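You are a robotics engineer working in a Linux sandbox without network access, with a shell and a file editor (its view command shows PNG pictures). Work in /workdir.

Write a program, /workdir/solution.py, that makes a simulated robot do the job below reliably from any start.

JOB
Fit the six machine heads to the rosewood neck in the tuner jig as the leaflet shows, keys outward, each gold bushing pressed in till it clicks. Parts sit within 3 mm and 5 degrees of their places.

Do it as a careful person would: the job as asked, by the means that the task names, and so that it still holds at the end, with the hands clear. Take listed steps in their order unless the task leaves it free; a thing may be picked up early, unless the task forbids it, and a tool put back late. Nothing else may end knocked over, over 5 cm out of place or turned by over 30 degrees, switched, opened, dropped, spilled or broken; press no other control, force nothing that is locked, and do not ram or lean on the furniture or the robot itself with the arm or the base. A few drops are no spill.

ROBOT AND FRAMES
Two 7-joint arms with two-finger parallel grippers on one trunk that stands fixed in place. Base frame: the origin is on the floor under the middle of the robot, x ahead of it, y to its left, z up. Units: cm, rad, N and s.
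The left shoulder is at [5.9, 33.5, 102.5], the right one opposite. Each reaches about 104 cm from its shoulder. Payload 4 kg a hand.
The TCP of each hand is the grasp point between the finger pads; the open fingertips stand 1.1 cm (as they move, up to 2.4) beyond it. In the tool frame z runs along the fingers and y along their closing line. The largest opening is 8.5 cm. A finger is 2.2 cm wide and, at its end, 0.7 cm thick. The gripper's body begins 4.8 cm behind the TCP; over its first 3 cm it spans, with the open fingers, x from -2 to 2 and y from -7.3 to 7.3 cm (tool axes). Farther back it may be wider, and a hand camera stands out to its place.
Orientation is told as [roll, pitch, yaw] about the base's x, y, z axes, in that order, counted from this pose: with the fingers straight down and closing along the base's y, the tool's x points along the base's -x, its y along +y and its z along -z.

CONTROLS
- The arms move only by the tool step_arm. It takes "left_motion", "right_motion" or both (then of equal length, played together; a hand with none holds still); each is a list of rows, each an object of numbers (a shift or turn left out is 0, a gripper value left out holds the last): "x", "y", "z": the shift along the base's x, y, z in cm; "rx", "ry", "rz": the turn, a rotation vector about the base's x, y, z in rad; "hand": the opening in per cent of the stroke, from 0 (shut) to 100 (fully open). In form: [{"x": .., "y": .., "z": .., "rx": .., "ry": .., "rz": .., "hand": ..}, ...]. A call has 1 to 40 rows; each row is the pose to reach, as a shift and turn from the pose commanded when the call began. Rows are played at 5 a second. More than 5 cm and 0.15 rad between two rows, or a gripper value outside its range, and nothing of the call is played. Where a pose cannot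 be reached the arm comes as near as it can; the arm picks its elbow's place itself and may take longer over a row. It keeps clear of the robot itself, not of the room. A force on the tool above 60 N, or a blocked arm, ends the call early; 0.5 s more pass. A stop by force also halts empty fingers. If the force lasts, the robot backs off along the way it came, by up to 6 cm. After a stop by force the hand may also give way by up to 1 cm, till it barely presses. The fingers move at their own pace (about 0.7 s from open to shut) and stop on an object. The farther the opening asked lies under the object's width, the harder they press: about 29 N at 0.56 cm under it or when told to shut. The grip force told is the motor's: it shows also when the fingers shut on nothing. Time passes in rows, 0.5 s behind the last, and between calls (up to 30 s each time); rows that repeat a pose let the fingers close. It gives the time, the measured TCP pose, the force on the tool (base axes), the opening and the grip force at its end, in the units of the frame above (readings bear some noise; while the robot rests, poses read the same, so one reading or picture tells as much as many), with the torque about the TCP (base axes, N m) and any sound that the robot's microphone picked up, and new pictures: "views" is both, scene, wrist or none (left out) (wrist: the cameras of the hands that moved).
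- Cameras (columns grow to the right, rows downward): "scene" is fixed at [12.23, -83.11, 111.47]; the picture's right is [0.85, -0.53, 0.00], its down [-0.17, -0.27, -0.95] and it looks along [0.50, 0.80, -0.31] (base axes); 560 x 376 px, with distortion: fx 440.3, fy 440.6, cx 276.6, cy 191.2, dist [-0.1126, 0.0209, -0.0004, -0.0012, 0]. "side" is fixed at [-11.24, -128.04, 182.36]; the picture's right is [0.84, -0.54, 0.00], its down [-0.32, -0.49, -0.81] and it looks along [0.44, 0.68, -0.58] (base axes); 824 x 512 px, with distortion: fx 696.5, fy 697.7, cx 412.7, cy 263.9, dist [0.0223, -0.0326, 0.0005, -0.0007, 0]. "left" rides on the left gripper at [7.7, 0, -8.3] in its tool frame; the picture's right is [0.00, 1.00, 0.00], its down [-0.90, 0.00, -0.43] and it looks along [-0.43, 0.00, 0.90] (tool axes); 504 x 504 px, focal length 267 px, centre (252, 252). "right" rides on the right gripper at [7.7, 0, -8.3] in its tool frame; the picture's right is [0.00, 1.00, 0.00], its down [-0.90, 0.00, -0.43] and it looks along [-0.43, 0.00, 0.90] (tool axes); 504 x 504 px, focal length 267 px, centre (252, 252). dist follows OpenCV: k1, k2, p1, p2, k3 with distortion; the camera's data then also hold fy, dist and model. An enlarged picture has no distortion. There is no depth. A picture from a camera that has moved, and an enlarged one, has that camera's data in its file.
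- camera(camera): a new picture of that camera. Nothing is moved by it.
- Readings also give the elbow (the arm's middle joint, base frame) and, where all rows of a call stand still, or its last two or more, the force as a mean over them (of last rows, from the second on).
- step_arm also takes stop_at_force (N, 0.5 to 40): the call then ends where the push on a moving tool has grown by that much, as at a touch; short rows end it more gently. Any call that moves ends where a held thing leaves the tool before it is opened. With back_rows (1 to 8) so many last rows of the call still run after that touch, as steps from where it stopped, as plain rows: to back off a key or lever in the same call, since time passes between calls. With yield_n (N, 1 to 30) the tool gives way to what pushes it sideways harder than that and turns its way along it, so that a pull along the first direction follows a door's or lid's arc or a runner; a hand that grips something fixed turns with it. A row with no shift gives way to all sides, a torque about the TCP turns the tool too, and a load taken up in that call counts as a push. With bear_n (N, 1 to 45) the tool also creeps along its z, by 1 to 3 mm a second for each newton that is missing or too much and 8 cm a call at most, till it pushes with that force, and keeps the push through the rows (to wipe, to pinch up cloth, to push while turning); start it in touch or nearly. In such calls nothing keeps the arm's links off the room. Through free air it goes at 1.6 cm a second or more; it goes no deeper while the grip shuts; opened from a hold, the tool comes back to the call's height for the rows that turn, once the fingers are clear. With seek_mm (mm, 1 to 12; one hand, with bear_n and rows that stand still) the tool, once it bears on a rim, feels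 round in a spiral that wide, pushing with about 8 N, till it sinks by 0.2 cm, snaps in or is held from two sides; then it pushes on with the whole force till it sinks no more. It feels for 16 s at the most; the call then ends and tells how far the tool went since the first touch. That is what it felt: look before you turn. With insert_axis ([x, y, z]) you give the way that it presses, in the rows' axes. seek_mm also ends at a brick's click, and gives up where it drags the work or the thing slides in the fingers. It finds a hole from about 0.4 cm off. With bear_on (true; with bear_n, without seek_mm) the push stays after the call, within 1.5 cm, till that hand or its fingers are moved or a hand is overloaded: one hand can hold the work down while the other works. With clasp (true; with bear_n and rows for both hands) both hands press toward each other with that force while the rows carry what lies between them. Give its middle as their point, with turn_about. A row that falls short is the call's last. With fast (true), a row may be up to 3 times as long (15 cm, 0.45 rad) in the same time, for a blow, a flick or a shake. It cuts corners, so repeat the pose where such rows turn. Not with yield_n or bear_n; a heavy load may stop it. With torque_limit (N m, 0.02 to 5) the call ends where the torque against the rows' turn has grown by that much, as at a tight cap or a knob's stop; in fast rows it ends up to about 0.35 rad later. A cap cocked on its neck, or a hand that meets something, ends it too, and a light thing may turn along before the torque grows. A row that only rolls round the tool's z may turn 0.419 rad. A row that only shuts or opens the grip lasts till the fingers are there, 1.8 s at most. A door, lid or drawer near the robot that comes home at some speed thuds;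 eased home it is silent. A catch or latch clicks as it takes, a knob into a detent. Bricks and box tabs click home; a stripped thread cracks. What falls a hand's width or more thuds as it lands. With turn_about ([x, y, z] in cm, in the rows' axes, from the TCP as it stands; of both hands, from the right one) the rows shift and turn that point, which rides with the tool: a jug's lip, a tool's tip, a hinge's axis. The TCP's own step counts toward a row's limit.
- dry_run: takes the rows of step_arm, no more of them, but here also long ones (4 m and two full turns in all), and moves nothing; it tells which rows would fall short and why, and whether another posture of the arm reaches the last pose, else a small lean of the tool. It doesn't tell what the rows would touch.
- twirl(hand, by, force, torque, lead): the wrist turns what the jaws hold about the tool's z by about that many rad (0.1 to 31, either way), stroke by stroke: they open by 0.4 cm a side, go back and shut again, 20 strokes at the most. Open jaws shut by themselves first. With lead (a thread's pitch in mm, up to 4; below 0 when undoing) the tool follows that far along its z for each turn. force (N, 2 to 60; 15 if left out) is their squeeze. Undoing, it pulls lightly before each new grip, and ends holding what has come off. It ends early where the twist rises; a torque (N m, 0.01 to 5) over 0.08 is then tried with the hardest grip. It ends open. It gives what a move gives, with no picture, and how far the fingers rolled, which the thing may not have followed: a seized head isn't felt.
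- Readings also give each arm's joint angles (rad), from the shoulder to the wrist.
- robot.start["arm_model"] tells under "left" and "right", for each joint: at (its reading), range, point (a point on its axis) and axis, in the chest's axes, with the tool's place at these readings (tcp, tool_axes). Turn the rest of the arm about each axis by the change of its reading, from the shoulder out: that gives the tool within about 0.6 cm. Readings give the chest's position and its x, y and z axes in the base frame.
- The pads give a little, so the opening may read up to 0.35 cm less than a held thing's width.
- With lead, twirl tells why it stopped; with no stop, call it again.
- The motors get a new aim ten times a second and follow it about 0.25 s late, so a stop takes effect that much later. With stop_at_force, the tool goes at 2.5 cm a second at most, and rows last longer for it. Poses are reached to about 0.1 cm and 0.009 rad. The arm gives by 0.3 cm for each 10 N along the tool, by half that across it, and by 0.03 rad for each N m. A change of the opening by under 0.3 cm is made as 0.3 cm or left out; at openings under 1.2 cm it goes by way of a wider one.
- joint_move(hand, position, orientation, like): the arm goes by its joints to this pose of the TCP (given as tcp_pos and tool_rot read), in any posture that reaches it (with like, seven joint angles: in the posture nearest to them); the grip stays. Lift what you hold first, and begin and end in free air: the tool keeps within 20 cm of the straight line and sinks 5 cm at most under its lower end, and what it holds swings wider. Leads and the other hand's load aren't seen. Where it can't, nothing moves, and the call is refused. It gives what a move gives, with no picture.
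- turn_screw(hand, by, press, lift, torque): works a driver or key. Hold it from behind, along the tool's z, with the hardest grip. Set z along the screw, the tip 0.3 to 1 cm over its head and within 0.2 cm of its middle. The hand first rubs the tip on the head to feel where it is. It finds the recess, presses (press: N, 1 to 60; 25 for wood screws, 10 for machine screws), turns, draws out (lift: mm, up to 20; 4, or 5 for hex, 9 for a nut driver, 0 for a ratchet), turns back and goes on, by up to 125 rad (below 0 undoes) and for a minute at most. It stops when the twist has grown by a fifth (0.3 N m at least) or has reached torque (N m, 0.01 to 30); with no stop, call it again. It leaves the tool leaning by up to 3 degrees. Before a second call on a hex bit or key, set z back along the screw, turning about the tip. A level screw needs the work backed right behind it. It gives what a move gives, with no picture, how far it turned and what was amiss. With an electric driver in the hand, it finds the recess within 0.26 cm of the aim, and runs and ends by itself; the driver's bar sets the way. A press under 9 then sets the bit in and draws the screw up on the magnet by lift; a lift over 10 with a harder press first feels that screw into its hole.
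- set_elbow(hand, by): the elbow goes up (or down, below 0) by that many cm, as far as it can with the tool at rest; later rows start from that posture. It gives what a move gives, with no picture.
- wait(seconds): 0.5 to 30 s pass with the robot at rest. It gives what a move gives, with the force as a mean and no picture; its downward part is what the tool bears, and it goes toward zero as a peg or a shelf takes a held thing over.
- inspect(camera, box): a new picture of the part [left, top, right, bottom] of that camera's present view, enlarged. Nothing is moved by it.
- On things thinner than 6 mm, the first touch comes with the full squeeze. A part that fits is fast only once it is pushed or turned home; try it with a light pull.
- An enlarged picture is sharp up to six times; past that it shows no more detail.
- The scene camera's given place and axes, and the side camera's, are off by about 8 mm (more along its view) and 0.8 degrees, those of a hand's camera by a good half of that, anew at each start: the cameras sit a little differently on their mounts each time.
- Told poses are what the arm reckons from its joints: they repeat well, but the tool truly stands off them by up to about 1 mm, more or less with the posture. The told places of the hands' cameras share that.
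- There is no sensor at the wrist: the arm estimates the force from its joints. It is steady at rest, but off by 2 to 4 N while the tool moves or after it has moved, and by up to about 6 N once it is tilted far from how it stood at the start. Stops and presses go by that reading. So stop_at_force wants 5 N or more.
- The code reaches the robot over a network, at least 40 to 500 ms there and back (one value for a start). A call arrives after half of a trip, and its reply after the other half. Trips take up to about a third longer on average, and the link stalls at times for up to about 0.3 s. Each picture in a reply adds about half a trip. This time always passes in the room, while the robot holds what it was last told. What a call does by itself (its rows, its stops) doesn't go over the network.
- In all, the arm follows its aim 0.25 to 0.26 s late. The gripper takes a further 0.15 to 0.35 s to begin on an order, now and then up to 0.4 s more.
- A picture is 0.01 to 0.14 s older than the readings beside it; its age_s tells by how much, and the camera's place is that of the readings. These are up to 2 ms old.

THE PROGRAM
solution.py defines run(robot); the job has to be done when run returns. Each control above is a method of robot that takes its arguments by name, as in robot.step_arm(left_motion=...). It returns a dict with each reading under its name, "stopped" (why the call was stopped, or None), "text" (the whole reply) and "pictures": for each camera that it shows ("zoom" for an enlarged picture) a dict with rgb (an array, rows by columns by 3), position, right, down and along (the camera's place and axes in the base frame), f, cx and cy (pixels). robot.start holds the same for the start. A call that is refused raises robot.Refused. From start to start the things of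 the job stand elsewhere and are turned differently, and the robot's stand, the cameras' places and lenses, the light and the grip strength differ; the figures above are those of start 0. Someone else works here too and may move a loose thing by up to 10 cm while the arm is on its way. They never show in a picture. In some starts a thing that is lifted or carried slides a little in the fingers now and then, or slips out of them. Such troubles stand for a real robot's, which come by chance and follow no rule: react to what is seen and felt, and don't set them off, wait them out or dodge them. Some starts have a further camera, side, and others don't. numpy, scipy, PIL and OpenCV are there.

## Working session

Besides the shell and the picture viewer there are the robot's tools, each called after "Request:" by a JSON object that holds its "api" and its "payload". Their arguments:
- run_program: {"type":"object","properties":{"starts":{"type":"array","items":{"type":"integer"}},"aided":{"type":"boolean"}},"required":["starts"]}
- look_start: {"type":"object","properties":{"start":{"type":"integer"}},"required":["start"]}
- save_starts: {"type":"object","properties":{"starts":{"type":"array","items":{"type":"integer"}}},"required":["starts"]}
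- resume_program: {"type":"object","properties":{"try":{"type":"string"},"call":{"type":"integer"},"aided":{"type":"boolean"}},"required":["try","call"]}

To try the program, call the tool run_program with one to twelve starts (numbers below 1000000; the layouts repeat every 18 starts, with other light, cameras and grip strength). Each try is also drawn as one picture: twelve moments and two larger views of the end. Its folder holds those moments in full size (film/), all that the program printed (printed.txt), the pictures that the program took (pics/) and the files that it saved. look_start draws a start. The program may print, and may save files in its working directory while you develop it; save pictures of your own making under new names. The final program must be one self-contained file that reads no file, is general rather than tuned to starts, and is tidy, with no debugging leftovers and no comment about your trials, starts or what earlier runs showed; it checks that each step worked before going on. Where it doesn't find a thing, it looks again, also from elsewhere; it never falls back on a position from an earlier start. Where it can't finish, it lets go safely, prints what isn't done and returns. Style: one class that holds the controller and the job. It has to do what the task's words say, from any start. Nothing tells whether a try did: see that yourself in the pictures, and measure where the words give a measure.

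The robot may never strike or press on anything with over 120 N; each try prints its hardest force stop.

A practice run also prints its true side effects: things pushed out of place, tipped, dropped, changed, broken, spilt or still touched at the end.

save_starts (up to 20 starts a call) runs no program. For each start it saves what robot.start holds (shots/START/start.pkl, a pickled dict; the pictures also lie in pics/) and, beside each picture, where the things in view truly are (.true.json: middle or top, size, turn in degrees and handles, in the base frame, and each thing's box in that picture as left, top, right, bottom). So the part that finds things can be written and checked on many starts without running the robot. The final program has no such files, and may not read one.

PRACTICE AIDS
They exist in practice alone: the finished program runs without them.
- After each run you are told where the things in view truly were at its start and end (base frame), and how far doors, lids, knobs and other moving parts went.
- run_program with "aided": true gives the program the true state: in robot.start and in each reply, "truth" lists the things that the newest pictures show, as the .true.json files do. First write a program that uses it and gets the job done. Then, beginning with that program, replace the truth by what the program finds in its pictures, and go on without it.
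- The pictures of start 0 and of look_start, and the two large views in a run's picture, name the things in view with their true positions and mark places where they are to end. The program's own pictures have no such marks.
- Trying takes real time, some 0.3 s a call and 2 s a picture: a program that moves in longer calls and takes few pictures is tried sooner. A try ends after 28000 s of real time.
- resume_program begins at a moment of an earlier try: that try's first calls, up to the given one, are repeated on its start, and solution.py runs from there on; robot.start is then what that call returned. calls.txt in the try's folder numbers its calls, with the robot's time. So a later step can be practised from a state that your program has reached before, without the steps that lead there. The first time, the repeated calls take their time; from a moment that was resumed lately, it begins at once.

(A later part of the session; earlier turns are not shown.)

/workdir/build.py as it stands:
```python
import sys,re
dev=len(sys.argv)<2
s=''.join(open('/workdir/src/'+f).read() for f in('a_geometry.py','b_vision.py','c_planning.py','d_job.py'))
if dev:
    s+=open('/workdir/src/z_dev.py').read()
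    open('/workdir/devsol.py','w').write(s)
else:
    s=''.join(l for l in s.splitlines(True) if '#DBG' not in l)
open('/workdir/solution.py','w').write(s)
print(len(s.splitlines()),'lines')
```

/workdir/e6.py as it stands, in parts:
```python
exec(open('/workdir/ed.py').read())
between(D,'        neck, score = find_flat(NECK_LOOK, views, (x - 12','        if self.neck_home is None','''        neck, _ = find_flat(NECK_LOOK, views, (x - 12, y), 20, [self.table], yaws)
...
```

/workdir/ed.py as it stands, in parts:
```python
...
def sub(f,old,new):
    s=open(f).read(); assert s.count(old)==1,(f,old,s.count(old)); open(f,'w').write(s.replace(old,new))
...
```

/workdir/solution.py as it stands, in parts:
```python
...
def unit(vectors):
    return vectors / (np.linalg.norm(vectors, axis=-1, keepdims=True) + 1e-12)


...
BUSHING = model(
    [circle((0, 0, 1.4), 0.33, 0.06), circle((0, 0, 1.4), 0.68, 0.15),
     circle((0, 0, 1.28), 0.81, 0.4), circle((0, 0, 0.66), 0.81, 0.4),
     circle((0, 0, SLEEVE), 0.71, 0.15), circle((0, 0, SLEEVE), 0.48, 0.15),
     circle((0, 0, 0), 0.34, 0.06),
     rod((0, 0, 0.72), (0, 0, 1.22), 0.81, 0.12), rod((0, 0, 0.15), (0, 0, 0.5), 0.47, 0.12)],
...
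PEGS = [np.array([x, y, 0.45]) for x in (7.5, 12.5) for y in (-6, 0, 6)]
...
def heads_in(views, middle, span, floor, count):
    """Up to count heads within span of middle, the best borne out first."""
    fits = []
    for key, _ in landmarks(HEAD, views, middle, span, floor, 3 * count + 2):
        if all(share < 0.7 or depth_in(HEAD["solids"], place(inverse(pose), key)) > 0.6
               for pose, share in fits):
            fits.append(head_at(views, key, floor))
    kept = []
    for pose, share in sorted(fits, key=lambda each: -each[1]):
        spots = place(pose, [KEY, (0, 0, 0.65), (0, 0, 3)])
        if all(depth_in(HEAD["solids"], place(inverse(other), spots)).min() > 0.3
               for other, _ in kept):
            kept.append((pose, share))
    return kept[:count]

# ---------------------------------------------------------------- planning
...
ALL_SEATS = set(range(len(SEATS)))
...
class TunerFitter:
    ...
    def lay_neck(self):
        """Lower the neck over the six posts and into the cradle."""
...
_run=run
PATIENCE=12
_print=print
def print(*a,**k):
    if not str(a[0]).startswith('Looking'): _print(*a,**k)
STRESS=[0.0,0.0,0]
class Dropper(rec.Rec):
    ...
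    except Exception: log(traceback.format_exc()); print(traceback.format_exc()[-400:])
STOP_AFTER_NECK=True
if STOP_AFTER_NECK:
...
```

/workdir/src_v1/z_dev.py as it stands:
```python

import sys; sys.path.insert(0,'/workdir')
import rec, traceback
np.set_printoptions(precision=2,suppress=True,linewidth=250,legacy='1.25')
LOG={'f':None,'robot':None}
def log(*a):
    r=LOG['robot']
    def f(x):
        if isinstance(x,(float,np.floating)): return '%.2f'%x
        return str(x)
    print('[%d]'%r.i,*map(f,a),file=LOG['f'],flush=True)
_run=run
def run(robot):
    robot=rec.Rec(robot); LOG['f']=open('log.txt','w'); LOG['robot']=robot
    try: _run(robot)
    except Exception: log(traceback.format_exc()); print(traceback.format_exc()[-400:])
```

```bash
cd /workdir && sed -n 1,400p src/d_job.py
```

```text
# ---------------------------------------------------------------- the job

PARKED = {LEFT: tool_pose((55, 30, 105), 0, 0.3), RIGHT: tool_pose((38, -42, 105), 120 * DEG, 0)}
HOME_JOINTS = [0.0, 0.3, 0.0, 1.7, 0.0, 0.9, 0.0]

ON_NECK = BODY_HEIGHT + HEADSTOCK - SLEEVE
ALL_SEATS = set(range(len(SEATS)))
PATIENCE = 24

# Where a part is offered, one try after the other, till it goes in: offsets in the jig's frame.
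PROBES = 0.08 * np.array([(0, 0, 0), (0, 0, 0), (1, 1, 0), (-1, -1, 0), (1, -1, 0), (-1, 1, 0),
                          (2, 0, 0), (-2, 0, 0), (0, 2, 0), (0, -2, 0)])


class TunerFitter:
    """Holds what is known of the scene and works through the leaflet.

    A step that finds something amiss raises RuntimeError; the loop above it then frees the hands,
    looks afresh and goes on from what it sees.
    """

    def __init__(self, robot):
        self.robot = robot
        self.reading = dict(robot.start)
        self.aim = {hand: self.tool(hand) for hand in (LEFT, RIGHT)}
        self.mount, self.lens = np.eye(4), None
        self.table = self.jig = self.neck = self.neck_home = self.board = None
        self.loose, self.tried = [], []
        self.held = self.neck_in_hand = None
        self.seated, self.pressed, self.neck_laid = set(), set(), False
        self.surveys = self.detours = 0
        self.just_surveyed = self.neck_moved = self.finished = False

    # ------------------------------------------------------------ moving

    def tool(self, hand):
        turn = Rotation.from_euler("xyz", self.reading[hand + "_tool_rot"]).as_rotvec()
        return frame(self.reading[hand + "_tcp_pos"], turn) @ FINGERS_DOWN

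    def opening(self, hand):
        return self.reading[hand + "_opening"]

    def move(self, hand, goals, opening=None, step=4.0, touch=None, bearing_on=False):
        """Go through the goals, at most till the force grows by touch. Tells if they were reached.

        Rows count from the last commanded pose, which is not told. It is kept in self.aim and
        corrected by the readings whenever the hand is free.
        """
        path = path_through(hand, [self.aim[hand], *goals], step) + goals[-1:]
        limit = {} if touch is None else {"stop_at_force": touch}
        while path:
            count = 40 if np.linalg.norm(turn_between(path[0], path[:20][-1])) < 1 else 20
            part, path = path[:count], path[count:]
            rows = rows_along(self.aim[hand], part, opening)
            reply = self.robot.step_arm(**{hand + "_motion": rows}, **limit)
            self.reading.update(reply)
            self.aim[hand] = part[-1]
            log("move", hand, part[-1][:3, 3], self.tool(hand)[:3, 3] - part[-1][:3, 3], turn_between(part[-1], self.tool(hand)) / DEG, self.reading[hand + "_contact_force"], self.opening(hand), (reply["stopped"] or "")[:90], [line for line in reply["text"].split("\n") if "reach" in line or "heard" in line])  #DBG
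            if reply["stopped"] or "out of reach" in reply["text"]:
                self.aim[hand] = self.tool(hand)
                return False
        if not bearing_on:
            aim, tool = self.aim[hand], self.tool(hand)
            share = 1.0 if distance(aim, tool) > 0.22 else 0.25
            aim = turned(aim, share * turn_between(aim, tool), aim[:3, 3])
            self.aim[hand] = frame(share * (tool[:3, 3] - aim[:3, 3])) @ aim
        return True

    def route(self, start, goal):
        """Up, across just above all that stands on the table, and down to the goal."""
        hang = 4.5
        if self.held:
            thing, in_tool = self.held
            hang = max(3.2, *(tool[2, 3] - hull_of(thing, tool @ in_tool)[:, 2].min()
                              for tool in [start] + path_between(LEFT, start, goal, 50, 0.3)))
        level = self.table + 6.5 + hang
        lifted = [raised(pose, level - pose[2, 3]) for pose in (start, goal) if pose[2, 3] < level]
        return lifted + [goal]

    def travel(self, hand, goal, opening=None):
        step = 2.5 if self.held else 4.0
        if not self.move(hand, self.route(self.aim[hand], goal), opening, step):
            raise RuntimeError(f"the {hand} hand was stopped on its way")

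    def shift(self, hand, goal, opening=None, step=1.0):
        """A short straight move near the work."""
        if not self.move(hand, [goal], opening, step, touch=12):
            raise RuntimeError(f"the {hand} hand met something")

    def lower(self, hand, goals, touch):
        """Go gently down through the goals; gives how far above the last the hand was held up."""
        self.move(hand, goals, step=0.25, touch=touch, bearing_on=True)
        return self.tool(hand)[2, 3] - goals[-1][2, 3]

    def set_opening(self, hand, opening):
        rows = rows_along(self.aim[hand], [self.aim[hand]] * 3, opening)
        self.reading.update(self.robot.step_arm(**{hand + "_motion": rows}))
        log("grip", hand, opening, self.opening(hand), self.reading["stopped"], self.reading[hand + "_contact_force"], [line for line in self.reading["text"].split("\n") if "heard" in line])  #DBG
        return self.opening(hand)

    def in_reach(self, hand, goals):
        path = path_through(hand, [self.aim[hand], *goals], 40, 0.5)[:40]
        reply = self.robot.dry_run(**{hand + "_motion": rows_along(self.aim[hand], path)})
        log("dry", reply["text"][:200])  #DBG
        return "fall short" not in reply["text"]

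    def park(self, hand):
        """Take the hand aside, and the left arm into a posture with room to turn either way."""
        aim = self.aim[hand]
        if aim[2, 3] < 97:
            inward = 0.1 * (SHOULDER[hand] - aim[:3, 3])
            self.move(hand, [raised(aim, 5), frame((*inward[:2], 98 - aim[2, 3])) @ aim])
        turn = Rotation.from_matrix((PARKED[hand] @ FINGERS_DOWN)[:3, :3]).as_euler("xyz")
        like = HOME_JOINTS if hand == LEFT else list(self.reading["right_joint angles"])
        self.reading.update(self.robot.joint_move(
            hand=hand, position=PARKED[hand][:3, 3].tolist(), orientation=turn.tolist(), like=like))
        self.aim[hand] = self.tool(hand)
        log("park", hand, self.aim[hand][:3, 3], self.reading[hand + "_joint angles"])  #DBG

    def unwind(self):
        """If the left wrist has flipped over, bring it back by way of the parking place."""
        if not self.held and abs(self.reading["left_joint angles"][4]) > 1.6:
            self.park(LEFT)

    # ------------------------------------------------------------ looking

    def look(self, point=None, half=5.0):
        """The left camera's view, enlarged to half a width round the point if there is one."""
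        tool = self.tool(LEFT)
        if point is None:
            reply = self.robot.camera(camera=LEFT)
            picture = reply["pictures"][LEFT]
        else:
            whole = {**self.lens, "camera": tool @ self.lens["in_tool"] @ self.mount}
            size = int(np.clip(half / pixel_size(whole, point), 42, whole["centre"].min()))
            u, v = np.clip(pixels_of(whole, point), size, 2 * whole["centre"] - size).astype(int)
            box = [int(u - size), int(v - size), int(u + size), int(v + size)]
            reply = self.robot.inspect(camera=LEFT, box=box)
            picture = reply["pictures"]["zoom"]
        view = make_view(picture, self.mount, tool, self.opening(LEFT))
        truth(reply, point)  #DBG
        if point is None:
            self.lens = {"f": view["f"], "centre": view["centre"],
                         "in_tool": inverse(tool) @ view["told"]}
        return view

    def look_from(self, tool, point=None, half=5.0):
        self.unwind()
        self.travel(LEFT, tool, None if self.held else STROKE)
        return self.without_held(self.look(point, half))

    def look_round(self, point, half=5.0):
        """Three close views of a point, all from the side that is away from the clutter."""
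        point = np.array([point[0], point[1], max(point[2], self.table + 2)])
        aside = np.clip(self.board[1, 3] + 2 - point[1], -6, 0)
        offsets = [(2, aside + 5.5), (-5, aside), (2, aside - 5.5)]
        return [self.look_from(tool, point, half) for tool in viewpoints(point, offsets)]

    def without_held(self, view):
        if not self.held:
            return view
        thing, in_tool = self.held
        return hiding(view, [(thing["solids"], view["tool"] @ in_tool)], 0.3)

    def find_jig(self):
        """Find the plate, or the headstock on it, from high up; look from other places if need be."""
        look, rise = (NECK_LOOK, BODY_HEIGHT) if self.neck_laid else (JIG_LOOK, 0)
        levels = np.arange(68, 84.0) if self.jig is None else [self.jig[2, 3] + rise]
        for x, height in ((62, 112), (68, 114), (56, 108)):
            views = []
            for y in (25, 5, -12):
                eye = np.array([x + 0.15 * min(y, 0), y, height])
                self.move(LEFT, [raised(self.aim[LEFT], max(90 - self.aim[LEFT][2, 3], 0)),
                                 looking(eye, eye - UP, -np.pi / 2)])
                views.append(self.without_held(self.look()))
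            pose, score = find_flat(look, views, (68, 0), 28, levels, np.arange(-30, 31, 5) * DEG)
            log("jig", pose[:3, 3], score)  #DBG
            if score > 0.5:
                self.jig = raised(pose, -rise)
                self.table = self.jig[2, 3] - JIG_BASE
                return
        raise RuntimeError("the jig was not found")

    def calibrate(self):
        """Find how the left camera truly sits, from views of the plate all round."""
        self.find_jig()
        middle = self.jig[:3, 3]
        tools = [viewpoints(middle, [(out, side)], [twist])[0] for twist, out, side in (
            (-2.2, 0, 0), (-1.1, -7, 0), (0, 0, 11), (0, 0, -11), (0.9, -6, 0), (1.9, 0, 0))]
        mount, jig, error = calibrated([self.look_from(tool, middle, 9.5) for tool in tools],
                                       self.jig)
        log("calibrated", mount[:3, 3], turn_between(np.eye(4), mount) / DEG, jig[:3, 3], yaw_of(jig) / DEG, error)  #DBG
        if error > 0.06:
            raise RuntimeError("the views of the jig do not agree")
        self.mount, self.jig, self.table = mount, jig, jig[2, 3] - JIG_BASE

    def head_place(self, seat):
        return self.jig @ HEAD_PLACES[seat]

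    def bushing_place(self, seat):
        return raised(self.head_place(seat), ON_NECK)

    def refit_jig(self, views, reach=0.4):
        """Measure the plate, or the heads in it, in these views. Tells whether it was found."""
        if self.neck_laid:
            jig, share = fit(KEYS_AND_TIPS, self.jig, views, reach, SLIDING)
            self.neck = raised(jig, BODY_HEIGHT)
        else:
            covers = [(HEAD["solids"], self.head_place(seat)) for seat in self.seated]
            views = [hiding(view, covers, 0.1) for view in views]
            jig, share = fit(JIG, self.jig, views, reach, SLIDING)
        log("refit jig", jig[:3, 3] - self.jig[:3, 3], yaw_of(jig) / DEG, share)  #DBG
        if share > 0.5:
            self.jig = jig
        return share > 0.5

    def locate_jig(self):
        """Measure the plate from close by, and search for it if it has been moved."""
        for _ in range(3):
            views = self.look_round(self.jig[:3, 3], 9.0)
            if self.refit_jig(views, 0.8):
                return views
            self.find_jig()
        raise RuntimeError("the jig was not found again")

    def survey(self):
        """Look over the work area, from other places each time, and find what lies there."""
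        x, y = self.jig[:2, 3] + np.array([(-7, -1), (-4, -9), (-10, -5)])[self.surveys % 3]
        self.surveys, self.just_surveyed = self.surveys + 1, True
        spots = [(x + 4 * (-1) ** index, y + 7.5 * index, self.table) for index in range(7)]
        views = [self.look_from(overhead(np.array(spot), 28)) for spot in spots]
        yaws = np.arange(-30, 31, 3) * DEG
        board, _ = find_flat(BOARD_LOOK, views, (x, y + 27), 22, [self.table + BOARD_HEIGHT], yaws)
        self.board, _ = fit(BOARD, board, views, 0.5, SLIDING)
        if not self.neck_laid:
            self.find_neck(views)
        area = ((x, y + 16), (24, 32), self.table)
        self.loose = []
        if self.seated != ALL_SEATS:
            heads = heads_in(self.without_known(views), *area, len(ALL_SEATS - self.seated))
            poses = [pose for pose, share in heads if share > 0.4]
            poses.sort(key=lambda pose: (distance(pose, self.jig) > 9, tilt_of(pose) > 15 * DEG))
            self.loose = [(HEAD, pose) for pose in poses]
            log("heads", [(place(pose, HEAD["middle"]).round(1), round(tilt_of(pose) / DEG), round(share, 2)) for pose, share in heads])  #DBG
        views = self.without_known(views)
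        if not self.neck_laid:
            views = [hiding(view, [(JIG["solids"][1:2], self.jig), (NECK["solids"], self.neck)])
                     for view in views]
        found = landmarks(BUSHING, views, *area, len(ALL_SEATS - self.pressed) + self.neck_laid)
        log("bushings", [(spot.round(1), round(score, 2)) for spot, score in found], "board", self.board[:3, 3], "neck", self.neck[:3, 3])  #DBG
        self.loose += [(BUSHING, flat(spot - 1.3 * UP, 0)) for spot, _ in found]

    def without_known(self, views):
        """The views without the small parts whose poses are known."""
        shown = HEAD["solids"][[1, 4]] if self.neck_laid else HEAD["solids"]
        covers = [(shown, self.head_place(seat)) for seat in self.seated]
        covers += [(HEAD["solids"], pose) for thing, pose in self.loose if thing is HEAD]
        covers += [(BUSHING["solids"], self.bushing_place(seat)) for seat in self.pressed]
        return [hiding(view, covers, 0.2) for view in views]

    def find_neck(self, views):
        """Find the headstock flat on the table, or else propped up on the jig."""
        x, y = self.jig[:2, 3]
        yaws = np.arange(-39, 40, 3) * DEG
        neck, _ = find_flat(NECK_LOOK, views, (x - 12, y), 20, [self.table], yaws)
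        fits = [fit(NECK, neck, views, 0.6, SLIDING)]
        if fits[0][1] < 0.7:
            levels = self.table + np.arange(-2, 11)
            for roll in np.arange(-60, 61, 12) * DEG:
                neck, _ = find_flat(NECK_LOOK, views, (x - 4, y), 10, levels, yaws[8:-8], roll=roll)
                pitch = (neck[2, 3] - self.table - JIG_BASE) / NECK_LENGTH
                neck = turned(neck, (pitch, 0, 0), neck[:3, 3])
                fits.append(fit(NECK, neck, views, 0.8, PROPPED))
        self.neck, share = max(fits, key=lambda each: each[1])
        log("found neck", self.neck[:3, 3], turn_between(np.eye(4), self.neck) / DEG, share)  #DBG
        if share < 0.5:
            raise RuntimeError("the neck was not found")
        if self.neck_home is None:
            self.neck_home = self.neck

    def examine(self, thing, pose):
        """The exact pose of the part that is expected here, from close views; None if it is not."""
        middle = place(pose, thing["middle"])
        views = self.look_round(middle, 5.5 if thing is HEAD else 4.0)
        if thing is HEAD:
            found = [fit(HEAD, pose, views, 0.5)]
            if found[0][1] < 0.75:
                found += heads_in(self.without_known(views), middle, 4.0, self.table, 1)
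        else:
            views = self.without_known(views)
            found = [bushing_at(views, spot, self.table)
                     for spot, _ in landmarks(BUSHING, views, middle, 1.5, self.table, 2)]
        pose, share = best_of(thing, found, self.table)
        log("examined", thing["name"], pose[:3, 3], tilt_of(pose) / DEG, yaw_of(pose) / DEG, share)  #DBG
        if share < 0.58:
            return None
        if tilt_of(pose) < 3 * DEG:
            pose = levelled(pose)
        gaps = np.array([self.table, self.board[2, 3]]) - hull_of(thing, pose)[:, 2].min()
        return raised(pose, gaps[np.abs(gaps) < 0.25].sum())

    def examine_held(self):
        """Measure how the held part sits in the fingers, in which it may have slid."""
        thing, in_tool = self.held
        if abs(self.opening(LEFT) - thing["width"]) > 0.3:
            raise RuntimeError(f"the {thing['name']} has left the fingers")
        pose, pivot = self.tool(LEFT) @ in_tool, np.mean(thing["span"]) * UP
        view, = self.without_known([self.look(place(pose, thing["middle"]), 5.0)])
        closing = view["tool"][:3, 1]
        across = unit(np.cross(closing, pose[:3, 2]))
        axes = np.c_[across, closing, np.cross(across, closing)]
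        found = (pose, 0.0)
        for reach in (0.15, 0.4, 1.0):
            further = fit(thing, pose, [view], reach, IN_FINGERS, pivot, axes)
            found = further if further[1] > found[1] + 0.07 else found
        log("held", place(inverse(view["tool"]), place(found[0], pivot)), place(found[0], pivot) - place(pose, pivot), turn_between(pose, found[0]) / DEG, found[1])  #DBG
        if found[1] < 0.4:
            raise RuntimeError(f"the {thing['name']} sits badly in the fingers")
        self.held = (thing, inverse(view["tool"]) @ found[0])
        return found[0]

    # ------------------------------------------------------------ handling the small parts

    def scene(self):
        things = [(JIG, self.jig), (NECK, self.neck), (BOARD, self.board)] + self.loose
        things += [(HEAD, self.head_place(seat)) for seat in self.seated]
        return things + [(BUSHING, self.bushing_place(seat)) for seat in self.pressed]

    def free_spot(self):
        """The place on the board with the most room round it, within easy reach."""
        level = self.board[2, 3]
        bare = np.abs(height_map(self.scene(), self.table) - level) < 0.05
        room = cv2.distanceTransform(bare.astype(np.uint8), cv2.DIST_L2, 5) * MAP_CELL
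        spots = np.argwhere(room > 0.5)[:, ::-1] * MAP_CELL + MAP_CORNER
        liked = place(self.board, (-3, -4, 0))[:2]
        scores = np.minimum(room[room > 0.5], 6) - 0.1 * np.linalg.norm(spots - liked, axis=1)
        return np.r_[spots[np.argmax(scores)], level]

    def maps(self):
        """The heights of the things around, the same with a wide berth, and those of the clutter."""
        heights = height_map(self.scene(), self.table)
        return heights, widened(heights, 0.7), height_map([(CLUTTER, self.board)], self.table)

    def can_go(self, *tools):
        """Whether the left hand reaches these poses, and has not tried the first one in vain."""
        if any(distance(tools[0], tried) < 0.6
               and np.linalg.norm(turn_between(tools[0], tried)) < 0.3 for tried in self.tried):
            return False
        self.unwind()
        stops = [self.aim[LEFT], *tools]
        return self.in_reach(LEFT, [pose for start, goal in zip(stops, stops[1:])
                                    for pose in self.route(start, goal)])

    def plan(self, thing, pose):
        """The part's pose, a grip, where to take it, and the seat if that is its final place.

        A part that cannot go straight to its place is first stood on the board, or else laid
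        there. Each such detour makes the next one less welcome. None if there is no way.
        """
        if thing is HEAD:
            seats = sorted(ALL_SEATS - self.seated)
            nearness = np.array([SEATS[seat] @ (-0.2, 0.1, 0) for seat in seats])
            places = list(zip(map(self.head_place, seats), nearness - nearness.min()))
        else:
            seat = min(self.seated - self.pressed)
            places = [(self.bushing_place(seat) @ flat(lift * UP, spin * DEG), lift)
                      for lift in (0.4, 0.8, 1.2) for spin in range(0, 360, 15)]
            seats = [seat] * len(places)
        spot, maps = self.free_spot(), self.maps()
        stages = [places, upright_rests(thing, spot, places[0][0]), lying_rests(thing, pose, spot)]
        least, best = np.inf, None
        for stage, targets in enumerate(stages):
            detour = 4 * stage * (1 + self.detours)
            options = grip_options(thing, pose, targets, *maps) if detour < least else []
            for cost, start, grip, index in options:
                target = targets[index][0]
                log("option", stage, round(cost, 2), (start @ grip)[:3, 3], attitude(LEFT, start @ grip)[2] / DEG, lean_of(start @ grip) / DEG, "->", (target @ grip)[:3, 3], attitude(LEFT, target @ grip)[2] / DEG, lean_of(target @ grip) / DEG, looseness(thing, grip[None]), tilt_of(target) / DEG, targets[index][1])  #DBG
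                if cost + detour < least and self.can_go(start @ grip, target @ grip):
                    least = cost + detour
                    best = (start, grip, target, None if stage else seats[index])
        return best

    def pick(self, thing, pose, tool, opening):
        """Check from just above that the part is still there, and shut the fingers on it."""
        self.tried.append(tool)
        lowest = place(tool, gripper_skin(0, opening))[:, 2].min()
        self.travel(LEFT, raised(tool, max(self.table + 6.2 - lowest, 2)), opening)
        view = self.look(place(pose, thing["middle"]), 4.5)
        moved, share = fit(thing, pose, [view], 0.5, (0.5, 0.5, 0.02, 0.005, 0.005, 0.05))
        log("hover", moved[:3, 3] - pose[:3, 3], share)  #DBG
        if share < 0.35:
            raise RuntimeError(f"a {thing['name']} has been moved")
        moved = moved if share > 0.5 else pose
        pivot = np.mean(thing["span"]) * UP
        self.shift(LEFT, frame(place(moved, pivot) - place(pose, pivot)) @ tool)
        if self.set_opening(LEFT, 0) < 0.25:
            raise RuntimeError(f"the fingers did not close on a {thing['name']}")
        self.held = (thing, inverse(self.tool(LEFT)) @ moved)
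```

```bash
cd /workdir && sed -n 401,770p src/d_job.py
```

```text
    def tool_for(self, target):
        """The tool's pose that has the held part at the target."""
        return target @ inverse(self.held[1])

    def release(self):
        self.held = None
        self.set_opening(LEFT, self.opening(LEFT) + 1.2)
        self.move(LEFT, [raised(self.aim[LEFT], 3)], step=1.0)

    def set_down(self, target, measure=True):
        """Put the held part at rest on the board."""
        thing = self.held[0]
        self.travel(LEFT, self.tool_for(raised(target, 3)))
        if measure:
            self.examine_held()
        self.lower(LEFT, [self.tool_for(target)], 6)
        self.release()
        self.loose.insert(0, (thing, target))

    def put_aside(self):
        """Put the held part on the board, tilted as it hangs in the fingers."""
        thing, in_tool = self.held
        spot, pose = self.free_spot(), self.tool(LEFT) @ in_tool
        targets = np.array([resting(thing, flat(spot, yaw) @ pose, spot)
                            for yaw in np.arange(0, 360, 30) * DEG])
        tools, width = targets @ inverse(in_tool), self.opening(LEFT)
        near = crowding(raised(tools, 0.5), gripper_skin(width, width + 1.2), self.maps())
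        self.set_down(targets[np.argmin(strain(LEFT, tools) + np.minimum(near, 9))], measure=False)

    def dislodge(self, thing, pose):
        """Pinch a badly placed part anywhere and put it aside; failing that, drag it along."""
        maps = self.maps()
        for _, tool, width in pinch_options(thing, pose, *maps)[:8]:
            log("pinch", _, tool[:3, 3], attitude(LEFT, tool)[2] / DEG, lean_of(tool) / DEG, width)  #DBG
            if self.can_go(tool):
                self.pick(thing, pose, tool, width + 0.6)
                self.put_aside()
                return
        for _, first, last in drag_options(thing, pose, *maps):
            log("drag", _, first[:3, 3], attitude(LEFT, first)[2] / DEG, lean_of(first) / DEG, last[:3, 3])  #DBG
            if self.can_go(first, last):
                self.tried.append(first)
                self.travel(LEFT, raised(first, 3), 0)
                self.lower(LEFT, [raised(first, -0.5)], 6)
                way = frame(last[:3, 3] - first[:3, 3])
                self.move(LEFT, [way @ self.aim[LEFT]], step=0.25, touch=12, bearing_on=True)
                self.move(LEFT, [raised(self.aim[LEFT], 3)], step=1.0)
                self.loose.append((thing, frame(way[:3, 3] / 2) @ pose))
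                return
        self.tried = []
        raise RuntimeError(f"there is no way to get at a {thing['name']}")

    def seat_head(self, seat):
        """Lower the held head into its pocket, and let go only when it is on the floor."""
        self.travel(LEFT, self.tool_for(raised(self.head_place(seat), 4.5)))
        for probe in PROBES:
            self.shift(LEFT, self.tool_for(raised(self.head_place(seat), 1.6)))
            self.examine_held()
            if not self.refit_jig([self.without_held(self.look(self.jig[:3, 3], 9.0))]):
                self.locate_jig()
                self.travel(LEFT, self.tool_for(raised(self.head_place(seat), 4.5)))
                continue
            target = self.head_place(seat)
            goal = self.tool_for(frame(self.jig[:3, :3] @ probe) @ target)
            short = self.lower(LEFT, [raised(goal, 0.9), raised(goal, -0.1)], 10)
            log("seat", int(probe.any()), self.tool(LEFT)[:3, 3] - goal[:3, 3])  #DBG
            if short < 0.38:
                head = self.examine_held()
                log("seated", head[:3, 3] - target[:3, 3], turn_between(target, head) / DEG)  #DBG
                if distance(head, target) < 0.35 and tilt_of(head) < 5 * DEG:
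                    self.release()
                    self.seated.add(seat)
                    return
        raise RuntimeError("a machine head does not go into its pocket")

    def thread_bushing(self, seat, target):
        """Lower the held bushing over its post, and let go only when it is well down.

        It is first held a little aside, where the camera sees both it and the post's tip.
        """
        post = self.head_place(seat)
        depth, spin = target[2, 3] - post[2, 3], yaw_of(target)

        def over(height, offset=(0, 0, 0)):
            return self.tool_for(flat(post[:3, 3] + height * UP + offset, spin))

        sight = unit(place(over(0), CAMERA_AT) - place(post, BUSHING_TOP * UP))
        forward = flat((0, 0, 0), attitude(LEFT, over(0))[2])[:3, 0]
        aside = (2.3 * sight * (1, 1, 0) - 2.0 * forward) / max(sight[2], 0.35)
        beyond_tip = place(self.jig, (0, 10, 0)) - post[:3, 3]
        self.travel(LEFT, over(POST_TOP + 1.1, beyond_tip))
        for offset in PROBES @ self.jig[:3, :3].T:
            self.shift(LEFT, over(POST_TOP + 0.9, aside))
            self.examine_held()
            view = self.look(place(post, POST_TOP * UP), 5.0)
            post = self.measure_post(self.without_held(view), seat)
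            self.shift(LEFT, over(POST_TOP + 0.5, offset))
            short = self.lower(LEFT, [over(POST_TOP - 0.6, offset)], 10)
            log("thread", int(offset.any()), short)  #DBG
            if short < 0.3:
                short = self.lower(LEFT, [over(depth, offset)], 8)
                log("threaded", short)  #DBG
                if short < 0.5:
                    self.release()
                    return
            self.move(LEFT, [over(POST_TOP + 0.7, offset)], step=1.0)
        raise RuntimeError("a bushing does not go onto its post")

    def measure_post(self, view, seat):
        """Where the head in this seat stands, by the tip of its post."""
        covers = [(BUSHING["solids"], self.bushing_place(other)) for other in self.pressed]
        start = self.head_place(seat)
        post, share = fit(POST, start, [hiding(view, covers)], 0.35,
                          (0.3, 0.3, 0.02, 0.002, 0.002, 0.002))
        log("post", post[:3, 3] - start[:3, 3], share)  #DBG
        if share < 0.4:
            raise RuntimeError("a post is not where it was")
        return post

    def press_bushing(self, seat):
        """Press the bushing on this post home, with the fingertips astride the post."""
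        start = self.bushing_place(seat)
        top = place(start, BUSHING_TOP * UP)
        heading = bearing(LEFT, top)
        tools = np.array([with_corner_at(tool_pose(top, heading, lean), 0.9, top)
                          for lean in np.arange(10, 36, 2.5) * DEG])
        tool = tools[np.argmin(strain(LEFT, tools) + lean_of(tools))]
        inward = -flat(top, heading)[:3, 0]
        self.travel(LEFT, raised(tool, 2.4), 2.6)
        for force in (28, 34, 40):
            bushing, share = fit(BUSHING, raised(start, 0.1), [self.look(top, 4.0)], 0.4, ON_POST)
            log("on post", bushing[:3, 3] - start[:3, 3], share)  #DBG
            if share < 0.5:
                raise RuntimeError("a bushing is not on its post")
            tool = with_corner_at(tool, 0.9, np.r_[bushing[:2, 3], top[2]])
            self.shift(LEFT, raised(tool, 0.6), 1.6)
            self.set_opening(LEFT, 0.9)
            self.move(LEFT, [frame(0.9 * inward - 5 * UP) @ tool], step=0.15, touch=force,
                      bearing_on=True)
            clicked = re.search(r"heard:.*(snap|click)", self.reading["text"])
            height = self.tool(LEFT)[2, 3] - tool[2, 3]
            log("press", force, bool(clicked), height, self.opening(LEFT))  #DBG
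            self.set_opening(LEFT, 2.6)
            self.move(LEFT, [raised(tool, 2.4)], step=1.0)
            if clicked or (force == 40 and abs(height) < 0.15):
                self.pressed.add(seat)
                return
        raise RuntimeError("a bushing does not click")

    def next_loose(self, thing):
        """The exact pose of the first loose part of this kind that is found again."""
        if not any(other is thing for other, _ in self.loose):
            self.survey()
        while any(other is thing for other, _ in self.loose):
            pose = self.loose.pop([other is thing for other, _ in self.loose].index(True))[1]
            pose = self.examine(thing, pose)
            if pose is not None:
                self.just_surveyed = False
                return pose
            if not self.just_surveyed:
                break
        raise RuntimeError(f"a {thing['name']} was not found where it was thought to be")

    def bring(self, thing):
        """Take the next loose part of this kind one step nearer to its place."""
        pose = self.next_loose(thing)
        plan = self.plan(thing, pose)
        if plan is None:
            self.dislodge(thing, pose)
            return
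        pose, grip, target, seat = plan
        self.pick(thing, pose, pose @ grip, opening_for(thing))
        in_tool = self.held[1]
        off_centre = place(in_tool, np.mean(thing["span"]) * UP) * (0, 1, 0)
        self.held = (thing, frame(-off_centre) @ in_tool)
        self.detours = self.detours + 1 if seat is None else 0
        if seat is None:
            self.set_down(target)
        elif thing is HEAD:
            self.seat_head(seat)
        else:
            self.thread_bushing(seat, target)
            self.press_bushing(seat)

    # ------------------------------------------------------------ handling the neck

    def measure_neck(self, view, slack, start):
        neck, share = fit(NECK, start, [view], 0.7, slack, NECK_BALANCE)
        log("neck", neck[:3, 3], neck[:3, 3] - start[:3, 3], turn_between(start, neck) / DEG, share)  #DBG
        if share < 0.5:
            raise RuntimeError("the neck is not where it should be")
        self.neck = neck

    def take_neck(self):
        """Grip the neck at its balance point with the right hand and lift it above the posts.

        However the neck lies, it is gripped from above, as if it lay level.
        """
        holes, self.neck_moved = place(self.neck, HEADSTOCK * UP), True
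        self.measure_neck(self.look_from(overhead(holes, 22), holes, 9.0), SLIDING, self.neck)

        def as_if_level():
            along = self.neck[:3, 1]
            level = flat((0, 0, 0), np.arctan2(-along[0], along[1]))
            return with_point_at(level, NECK_BALANCE, place(self.neck, NECK_BALANCE))

        grips = [with_corner_at(tool_pose(NECK_BALANCE, np.pi / 2, lean), NECK_WIDTH,
                                NECK_BALANCE - (0, np.sign(lean) * 0.6, 0.9))
                 for lean in np.array([15, 25, 5, -15]) * DEG]
        ends = np.array([as_if_level(), raised(self.jig, BODY_HEIGHT)])
        grip = min(grips, key=lambda grip: max(strain(RIGHT, ends @ grip).max(), 1.0))
        self.travel(RIGHT, raised(as_if_level() @ grip, 5), 7.8)
        self.measure_neck(self.look(holes, 9.0), SLIDING, self.neck)
        self.shift(RIGHT, as_if_level() @ grip)
        if self.set_opening(RIGHT, 0) < NECK_WIDTH / 2:
            raise RuntimeError("the fingers did not close on the neck")
        self.neck_in_hand = inverse(self.tool(RIGHT)) @ as_if_level()
        low_edge = place(self.neck, corners_of(NECK["solids"][0]))[:, 2].min()
        rise = max(self.jig[2, 3] + POST_TOP + 1.5 - low_edge, 4.0 * (tilt_of(self.neck) > 2 * DEG))
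        if not self.move(RIGHT, [raised(self.aim[RIGHT], rise)], step=1.0):
            raise RuntimeError("the neck could not be lifted")

    def put_neck_back(self):
        """Carry the neck level to where it lay at first, and lower it till it touches."""
        home = self.neck_home @ inverse(self.neck_in_hand)
        above = raised(home, max(self.aim[RIGHT][2, 3] - home[2, 3], 4))
        if not self.move(RIGHT, [above, raised(home, 4)], step=1.5):
            raise RuntimeError("the neck could not be carried back")
        self.lower(RIGHT, [home], 8)
        self.neck, self.neck_in_hand = self.neck_home, None
        self.set_opening(RIGHT, 7.8)
        self.park(RIGHT)

    def lay_neck(self):
        """Lower the neck over the six posts and into the cradle."""
        self.take_neck()
        tips = place(self.jig, POST_TOP * UP)
        if not self.refit_jig([self.look_from(overhead(tips, 20), tips, 8.5)]):
            raise RuntimeError("the jig is not where it was")

        def take_to(height, offset=(0, 0, 0), **options):
            """Move the neck to this height over the jig; gives how far above that it stays."""
            target = frame(height * UP + offset) @ self.jig
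            goal = target @ inverse(self.neck_in_hand)
            self.move(RIGHT, [goal], **options)
            if abs(self.opening(RIGHT) - NECK_WIDTH) > 0.5:
                raise RuntimeError("the neck has left the fingers")
            self.measure_neck(self.look(tips, 8.5), CARRIED, self.tool(RIGHT) @ self.neck_in_hand)
            log("neck off", self.neck[:3, 3] - target[:3, 3], turn_between(target, self.neck) / DEG, self.tool(RIGHT)[2, 3] - goal[2, 3])  #DBG
            return max(self.neck[2, 3] - target[2, 3], self.tool(RIGHT)[2, 3] - goal[2, 3])

        for offset in PROBES[:6] @ self.jig[:3, :3].T:
            for height in (POST_TOP + 1.5, POST_TOP + 0.6):
                take_to(height, step=1.5)
                self.neck_in_hand = inverse(self.tool(RIGHT)) @ self.neck
            if all(take_to(height, offset, step=0.3, touch=10, bearing_on=True) < 0.4
                   for height in (POST_TOP - 1.0, BODY_HEIGHT)):
                break
        else:
            raise RuntimeError("the neck does not go over the posts")
        self.neck_in_hand = None
        self.set_opening(RIGHT, 7.2)
        self.park(RIGHT)
        laid = raised(self.jig, BODY_HEIGHT)
        self.measure_neck(self.look(tips, 8.5), CARRIED, laid)
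        if distance(self.neck, laid) > 0.4 or abs(yaw_of(self.neck) - yaw_of(laid)) > 1.2 * DEG:
            raise RuntimeError("the neck does not lie in its place")
        self.neck_laid = True

    # ------------------------------------------------------------ the leaflet's steps

    def check_heads(self):
        """Look which pockets hold a head as they should."""
        views = self.locate_jig()
        self.seated = set()
        for seat in ALL_SEATS:
            target = self.head_place(seat)
            head, share = fit(HEAD, target, views, 0.4)
            turn = np.linalg.norm(turn_between(target, head))
            log("check", seat, head[:3, 3] - target[:3, 3], turn_between(target, head) / DEG, share)  #DBG
            if share > 0.55 and distance(head, target) < 0.33 and turn < 7 * DEG:
                self.seated.add(seat)

    def check_bushings(self):
        """Look which posts bear a bushing, and press those that have not clicked."""
        views = self.locate_jig()
        for seat in sorted(ALL_SEATS):
            target = self.bushing_place(seat)
            bushing, share = fit(BUSHING, target, views, 0.4, ON_POST)
            log("check", seat, bushing[:3, 3] - target[:3, 3], share)  #DBG
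            if share < 0.5 or distance(bushing, target) > 0.5:
                self.pressed.discard(seat)
            elif seat not in self.pressed:
                self.press_bushing(seat)

    def free_hands(self):
        """Put down what the hands still hold, and take them up and away."""
        if self.held and self.opening(LEFT) > 0.3:
            self.put_aside()
        self.held = None
        if self.neck_in_hand is not None and self.opening(RIGHT) > NECK_WIDTH / 2:
            self.put_neck_back()
        self.neck_in_hand = None
        for hand in (RIGHT, LEFT):
            if distance(self.aim[hand], PARKED[hand]) > 1:
                self.set_opening(hand, max(self.opening(hand), 1.0) + 1.4)
                self.park(hand)

    def take_stock(self):
        """See afresh how far the job has come and where the loose things lie."""
        if self.board is None:
            self.calibrate()
        elif self.neck_laid:
            self.check_bushings()
        elif self.neck_moved:
            self.survey()
            if distance(self.neck, self.jig) < 11 or tilt_of(self.neck) > 2 * DEG:
                self.take_neck()
                self.put_neck_back()
            self.neck_moved = False
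        if self.board is not None and not self.neck_laid:
            self.check_heads()
        if self.pressed != ALL_SEATS:
            self.survey()

    def next_step(self):
        checkpoint(self)  #DBG
        if self.seated != ALL_SEATS:
            self.bring(HEAD)
        elif not self.neck_laid:
            self.check_heads()
            if self.seated == ALL_SEATS:
                self.lay_neck()
        elif self.pressed != ALL_SEATS:
            self.bring(BUSHING)
        else:
            self.check_bushings()
            self.finished = self.pressed == ALL_SEATS

    def attempt(self, step):
        """Take the step, and tell whether it went well."""
        try:
            step()
            return True
        except (RuntimeError, ValueError, self.robot.Refused) as trouble:
            print("Looking afresh:", trouble)
            log("TROUBLE", trouble, traceback.format_exc() if isinstance(trouble, ValueError) else "")  #DBG
            self.detours = 0
            return False

    def work(self):
        """Take step after step, till the job is done or many in a row have brought nothing."""
        in_order, best, in_vain = False, 0, 0
        in_order = restore(self)  #DBG
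        while not self.finished and in_vain < PATIENCE:
            in_order = in_order or self.attempt(self.free_hands) and self.attempt(self.take_stock)
            in_order = in_order and self.attempt(self.next_step)
            progress, in_vain = len(self.seated) + self.neck_laid + len(self.pressed), in_vain + 1
            if progress > best:
                best, in_vain, self.tried = progress, 0, []
        hands_free = any(self.attempt(self.free_hands) for _ in range(3))
        print("Done." if self.finished and hands_free else "Not done.",
              f"Machine heads in their pockets: {len(self.seated)} of 6.",
              f"Neck laid over the posts: {'yes' if self.neck_laid else 'no'}.",
              f"Bushings pressed in: {len(self.pressed)} of 6.",
              f"Hands clear: {'yes' if hands_free else 'no'}.")


def run(robot):
    TunerFitter(robot).work()
```

```bash
cd /workdir && cp -r src src_v5 && python3 build.py final && awk 'length>100 {print FILENAME": "FNR": "length": "$0}' solution.py; python3 - <<'E'
import ast,re
s=open('/workdir/solution.py').read()
t=ast.parse(s)
names=set()
for n in ast.walk(t):
    if isinstance(n,(ast.FunctionDef,ast.ClassDef)): names.add(n.name)
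for n in t.body:
    if isinstance(n,ast.Assign):
        for x in ast.walk(n.targets[0]):
            if isinstance(x,ast.Name): names.add(x.id)
    if isinstance(n,(ast.Import,ast.ImportFrom)):
        for a in n.names: names.add(a.asname or a.name)
for n in sorted(names):
    c=len(re.findall(r'\b'+n+r'\b',s))
    if c<2: print('unused',n)
print(re.findall(r'log\(|truth|checkpoint|restore',s))
E
python3 -m pyflakes solution.py 2>&1 | head; python3 -m pycodestyle --max-line-length=100 solution.py 2>&1 | head
```

```text
1687 lines
solution.py: 199: 101:               [[0, 0, -0.45, 15.5, 9.5, 0.45, 0]] + [[*peg, 0.28, 0.28, 0.45, 0.28] for peg in PEGS])
solution.py: 312: 101:         last = min(turn, turn - 2 * np.pi * unit(turn), key=lambda each: np.linalg.norm(each - last))
solution.py: 768: 101:     cost = 4 * np.maximum(0.3 - tight, 0) + np.clip(0.1 - loose, 0, 1) + 1.5 * np.clip(-unseen, 0, 4)
solution.py: 906: 101:     """The (pose, cost) of the part at the spot in this attitude at any yaw, set down or let drop."""
solution.py: 1110: 102:         """Find the plate, or the headstock on it, from high up; look from other places if need be."""
solution.py: 1276: 101:         """The heights of the things around, the same with a wide berth, and those of the clutter."""
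unused __init__
['log(', 'log(', 'log(']
python3.13: No module named pyflakes
python3.13: No module named pycodestyle
```

```bash
cd /workdir && cat ed.py && python3 - <<'E'
exec(open('/workdir/ed.py').read())
sub(A,'''              [[0, 0, -0.45, 15.5, 9.5, 0.45, 0]] + [[*peg, 0.28, 0.28, 0.45, 0.28] for peg in PEGS])''',
'''              [[0, 0, -0.45, 15.5, 9.5, 0.45, 0]]
              + [[*peg, 0.28, 0.28, 0.45, 0.28] for peg in PEGS])''')
sub(A,'''        last = min(turn, turn - 2 * np.pi * unit(turn), key=lambda each: np.linalg.norm(each - last))
''','''        ways = np.array([turn, turn - 2 * np.pi * unit(turn)])
        last = ways[np.argmin(np.linalg.norm(ways - last, axis=1))]
''')
sub(C,'''    cost = 4 * np.maximum(0.3 - tight, 0) + np.clip(0.1 - loose, 0, 1) + 1.5 * np.clip(-unseen, 0, 4)
''','''    cost = (4 * np.maximum(0.3 - tight, 0) + np.clip(0.1 - loose, 0, 1)
            + 1.5 * np.clip(-unseen, 0, 4))
''')
sub(C,'''"""The (pose, cost) of the part at the spot in this attitude at any yaw, set down or let drop."""''',
'''"""Each (pose, cost) of the part at the spot in this attitude, set down or let go just above."""''')
sub(D,'''"""Find the plate, or the headstock on it, from high up; look from other places if need be."""''',
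'''"""Find the plate, or the headstock on it, from high up, if need be from other places."""''')
sub(D,'''"""The heights of the things around, the same with a wide berth, and those of the clutter."""''',
'''"""The heights of the things around, the same with a wide berth, and the clutter's."""''')
sub(B,'''    """Up to count heads within span of middle, the best borne out first."""''',
'''    """So many heads within span of middle, the best borne out first; more if there is doubt."""''')
sub(B,'''    return kept[:count]
''','''    least = min([share for _, share in kept[:count]], default=0)
    return kept[:count] + [each for each in kept[count:count + 2] if each[1] > least - 0.1]
''')
sub(D,'''            if self.seated == ALL_SEATS:
                self.lay_neck()
''','''            if self.seated == ALL_SEATS:
                self.loose = [(thing, pose) for thing, pose in self.loose if thing is BUSHING]
                self.lay_neck()
''')
sub(D,'''except (RuntimeError, ValueError, self.robot.Refused) as trouble:''','''except (RuntimeError, ValueError, IndexError, cv2.error, self.robot.Refused) as trouble:''')
sub(D,'''traceback.format_exc() if isinstance(trouble, ValueError) else "")''','''traceback.format_exc() if isinstance(trouble, (ValueError, IndexError, cv2.error)) else "")''')
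sub(Z,'STOP_AFTER_NECK=True','STOP_AFTER_NECK=False')
sub(Z,'STRESS=[0.0,0.0,0]','STRESS=[0.1,0.15,4]')
sub(Z,'PATIENCE=12','PATIENCE=24')
E
python3 build.py final && awk 'length>100 {print FILENAME": "FNR": "length": "$0}' solution.py; python3 build.py; grep -n "STRESS=" runs/020*/source.py | head -2; cat sm.py; cat q.sh
```

```text
A,B,C,D,Z=['/workdir/src/'+f for f in('a_geometry.py','b_vision.py','c_planning.py','d_job.py','z_dev.py')]
def sub(f,old,new):
    s=open(f).read(); assert s.count(old)==1,(f,old,s.count(old)); open(f,'w').write(s.replace(old,new))
def between(f,a,b,new):
    s=open(f).read(); i=s.index(a); j=s.index(b,i); open(f,'w').write(s[:i]+new+s[j:])
1692 lines
1785 lines
runs/020_start18/source.py:1733:STRESS=[0.25,0.6,7]
runs/020_start19/source.py:1733:STRESS=[0.25,0.6,7]
"""sm.py run-prefix : short summary per run"""
import sys,glob,re,numpy as np
for d in sorted(glob.glob(f'runs/{sys.argv[1]}_start*'),key=lambda s:int(s.split('start')[1])):
    L=open(d+'/log.txt').read().splitlines(); print('==',d,len(L))
    for l in L:
        w=l.split()
        if len(w)<2 or 'stopped on its way' in l or (w[1]=='check' and float(w[-1])<.42): continue
        if w[1]=='calibrated' and float(w[-1])>.035: print(l[:140])
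        if w[1]=='press' and w[3]!='True' or w[1] in('TROUBLE','Traceback','SKIP') or 'Error' in l or 'left the tool' in l or 'out of reach' in l or 'thud' in l: print(w[0],'DROP' if 'my own' in l else 'SLIP',end=' ' if 'my own' in l else '\n') if 'left the tool' in l else print(re.sub(r'\s+',' ',l)[:60],re.sub(r'\s+',' ',l)[60:][-90:])
        if w[1] in('seat','thread') and w[2]!='0': print(l[:100])
        if w[1]=='held':
            v=[float(x) for x in re.findall(r'-?\d+\.\d*',l)]
            if v[-1]<0.6 or np.abs(v[3:6]).max()>.3 or np.abs(v[6:9]).max()>4: print(l[:120])
        if w[1] in('hover','post','examined','check','refit','on','neck','found') and w[2]!='off' and float(w[-1])<0.58: print(l[:120])
# q.sh RUN [from] [to] : decisions only
awk -F'[][]' -v a=${2:-0} -v b=${3:-99999} '($2>=a && $2<=b)' runs/$1/log.txt | grep -v "${4:- dry \|truth\| check \| refit \| park \|option\| grip \|\] post \| thread\|CHECKP}" | grep -v " move .*\] [0-9.]*  *\[\]$" | sed 's/  */ /g' | cut -c1-170
```

```bash
cd /workdir && sed -i 's/^STRESS=.*/STRESS=[0.2,0.4,5]/' src/z_dev.py && python3 build.py
```

```text
1785 lines
```

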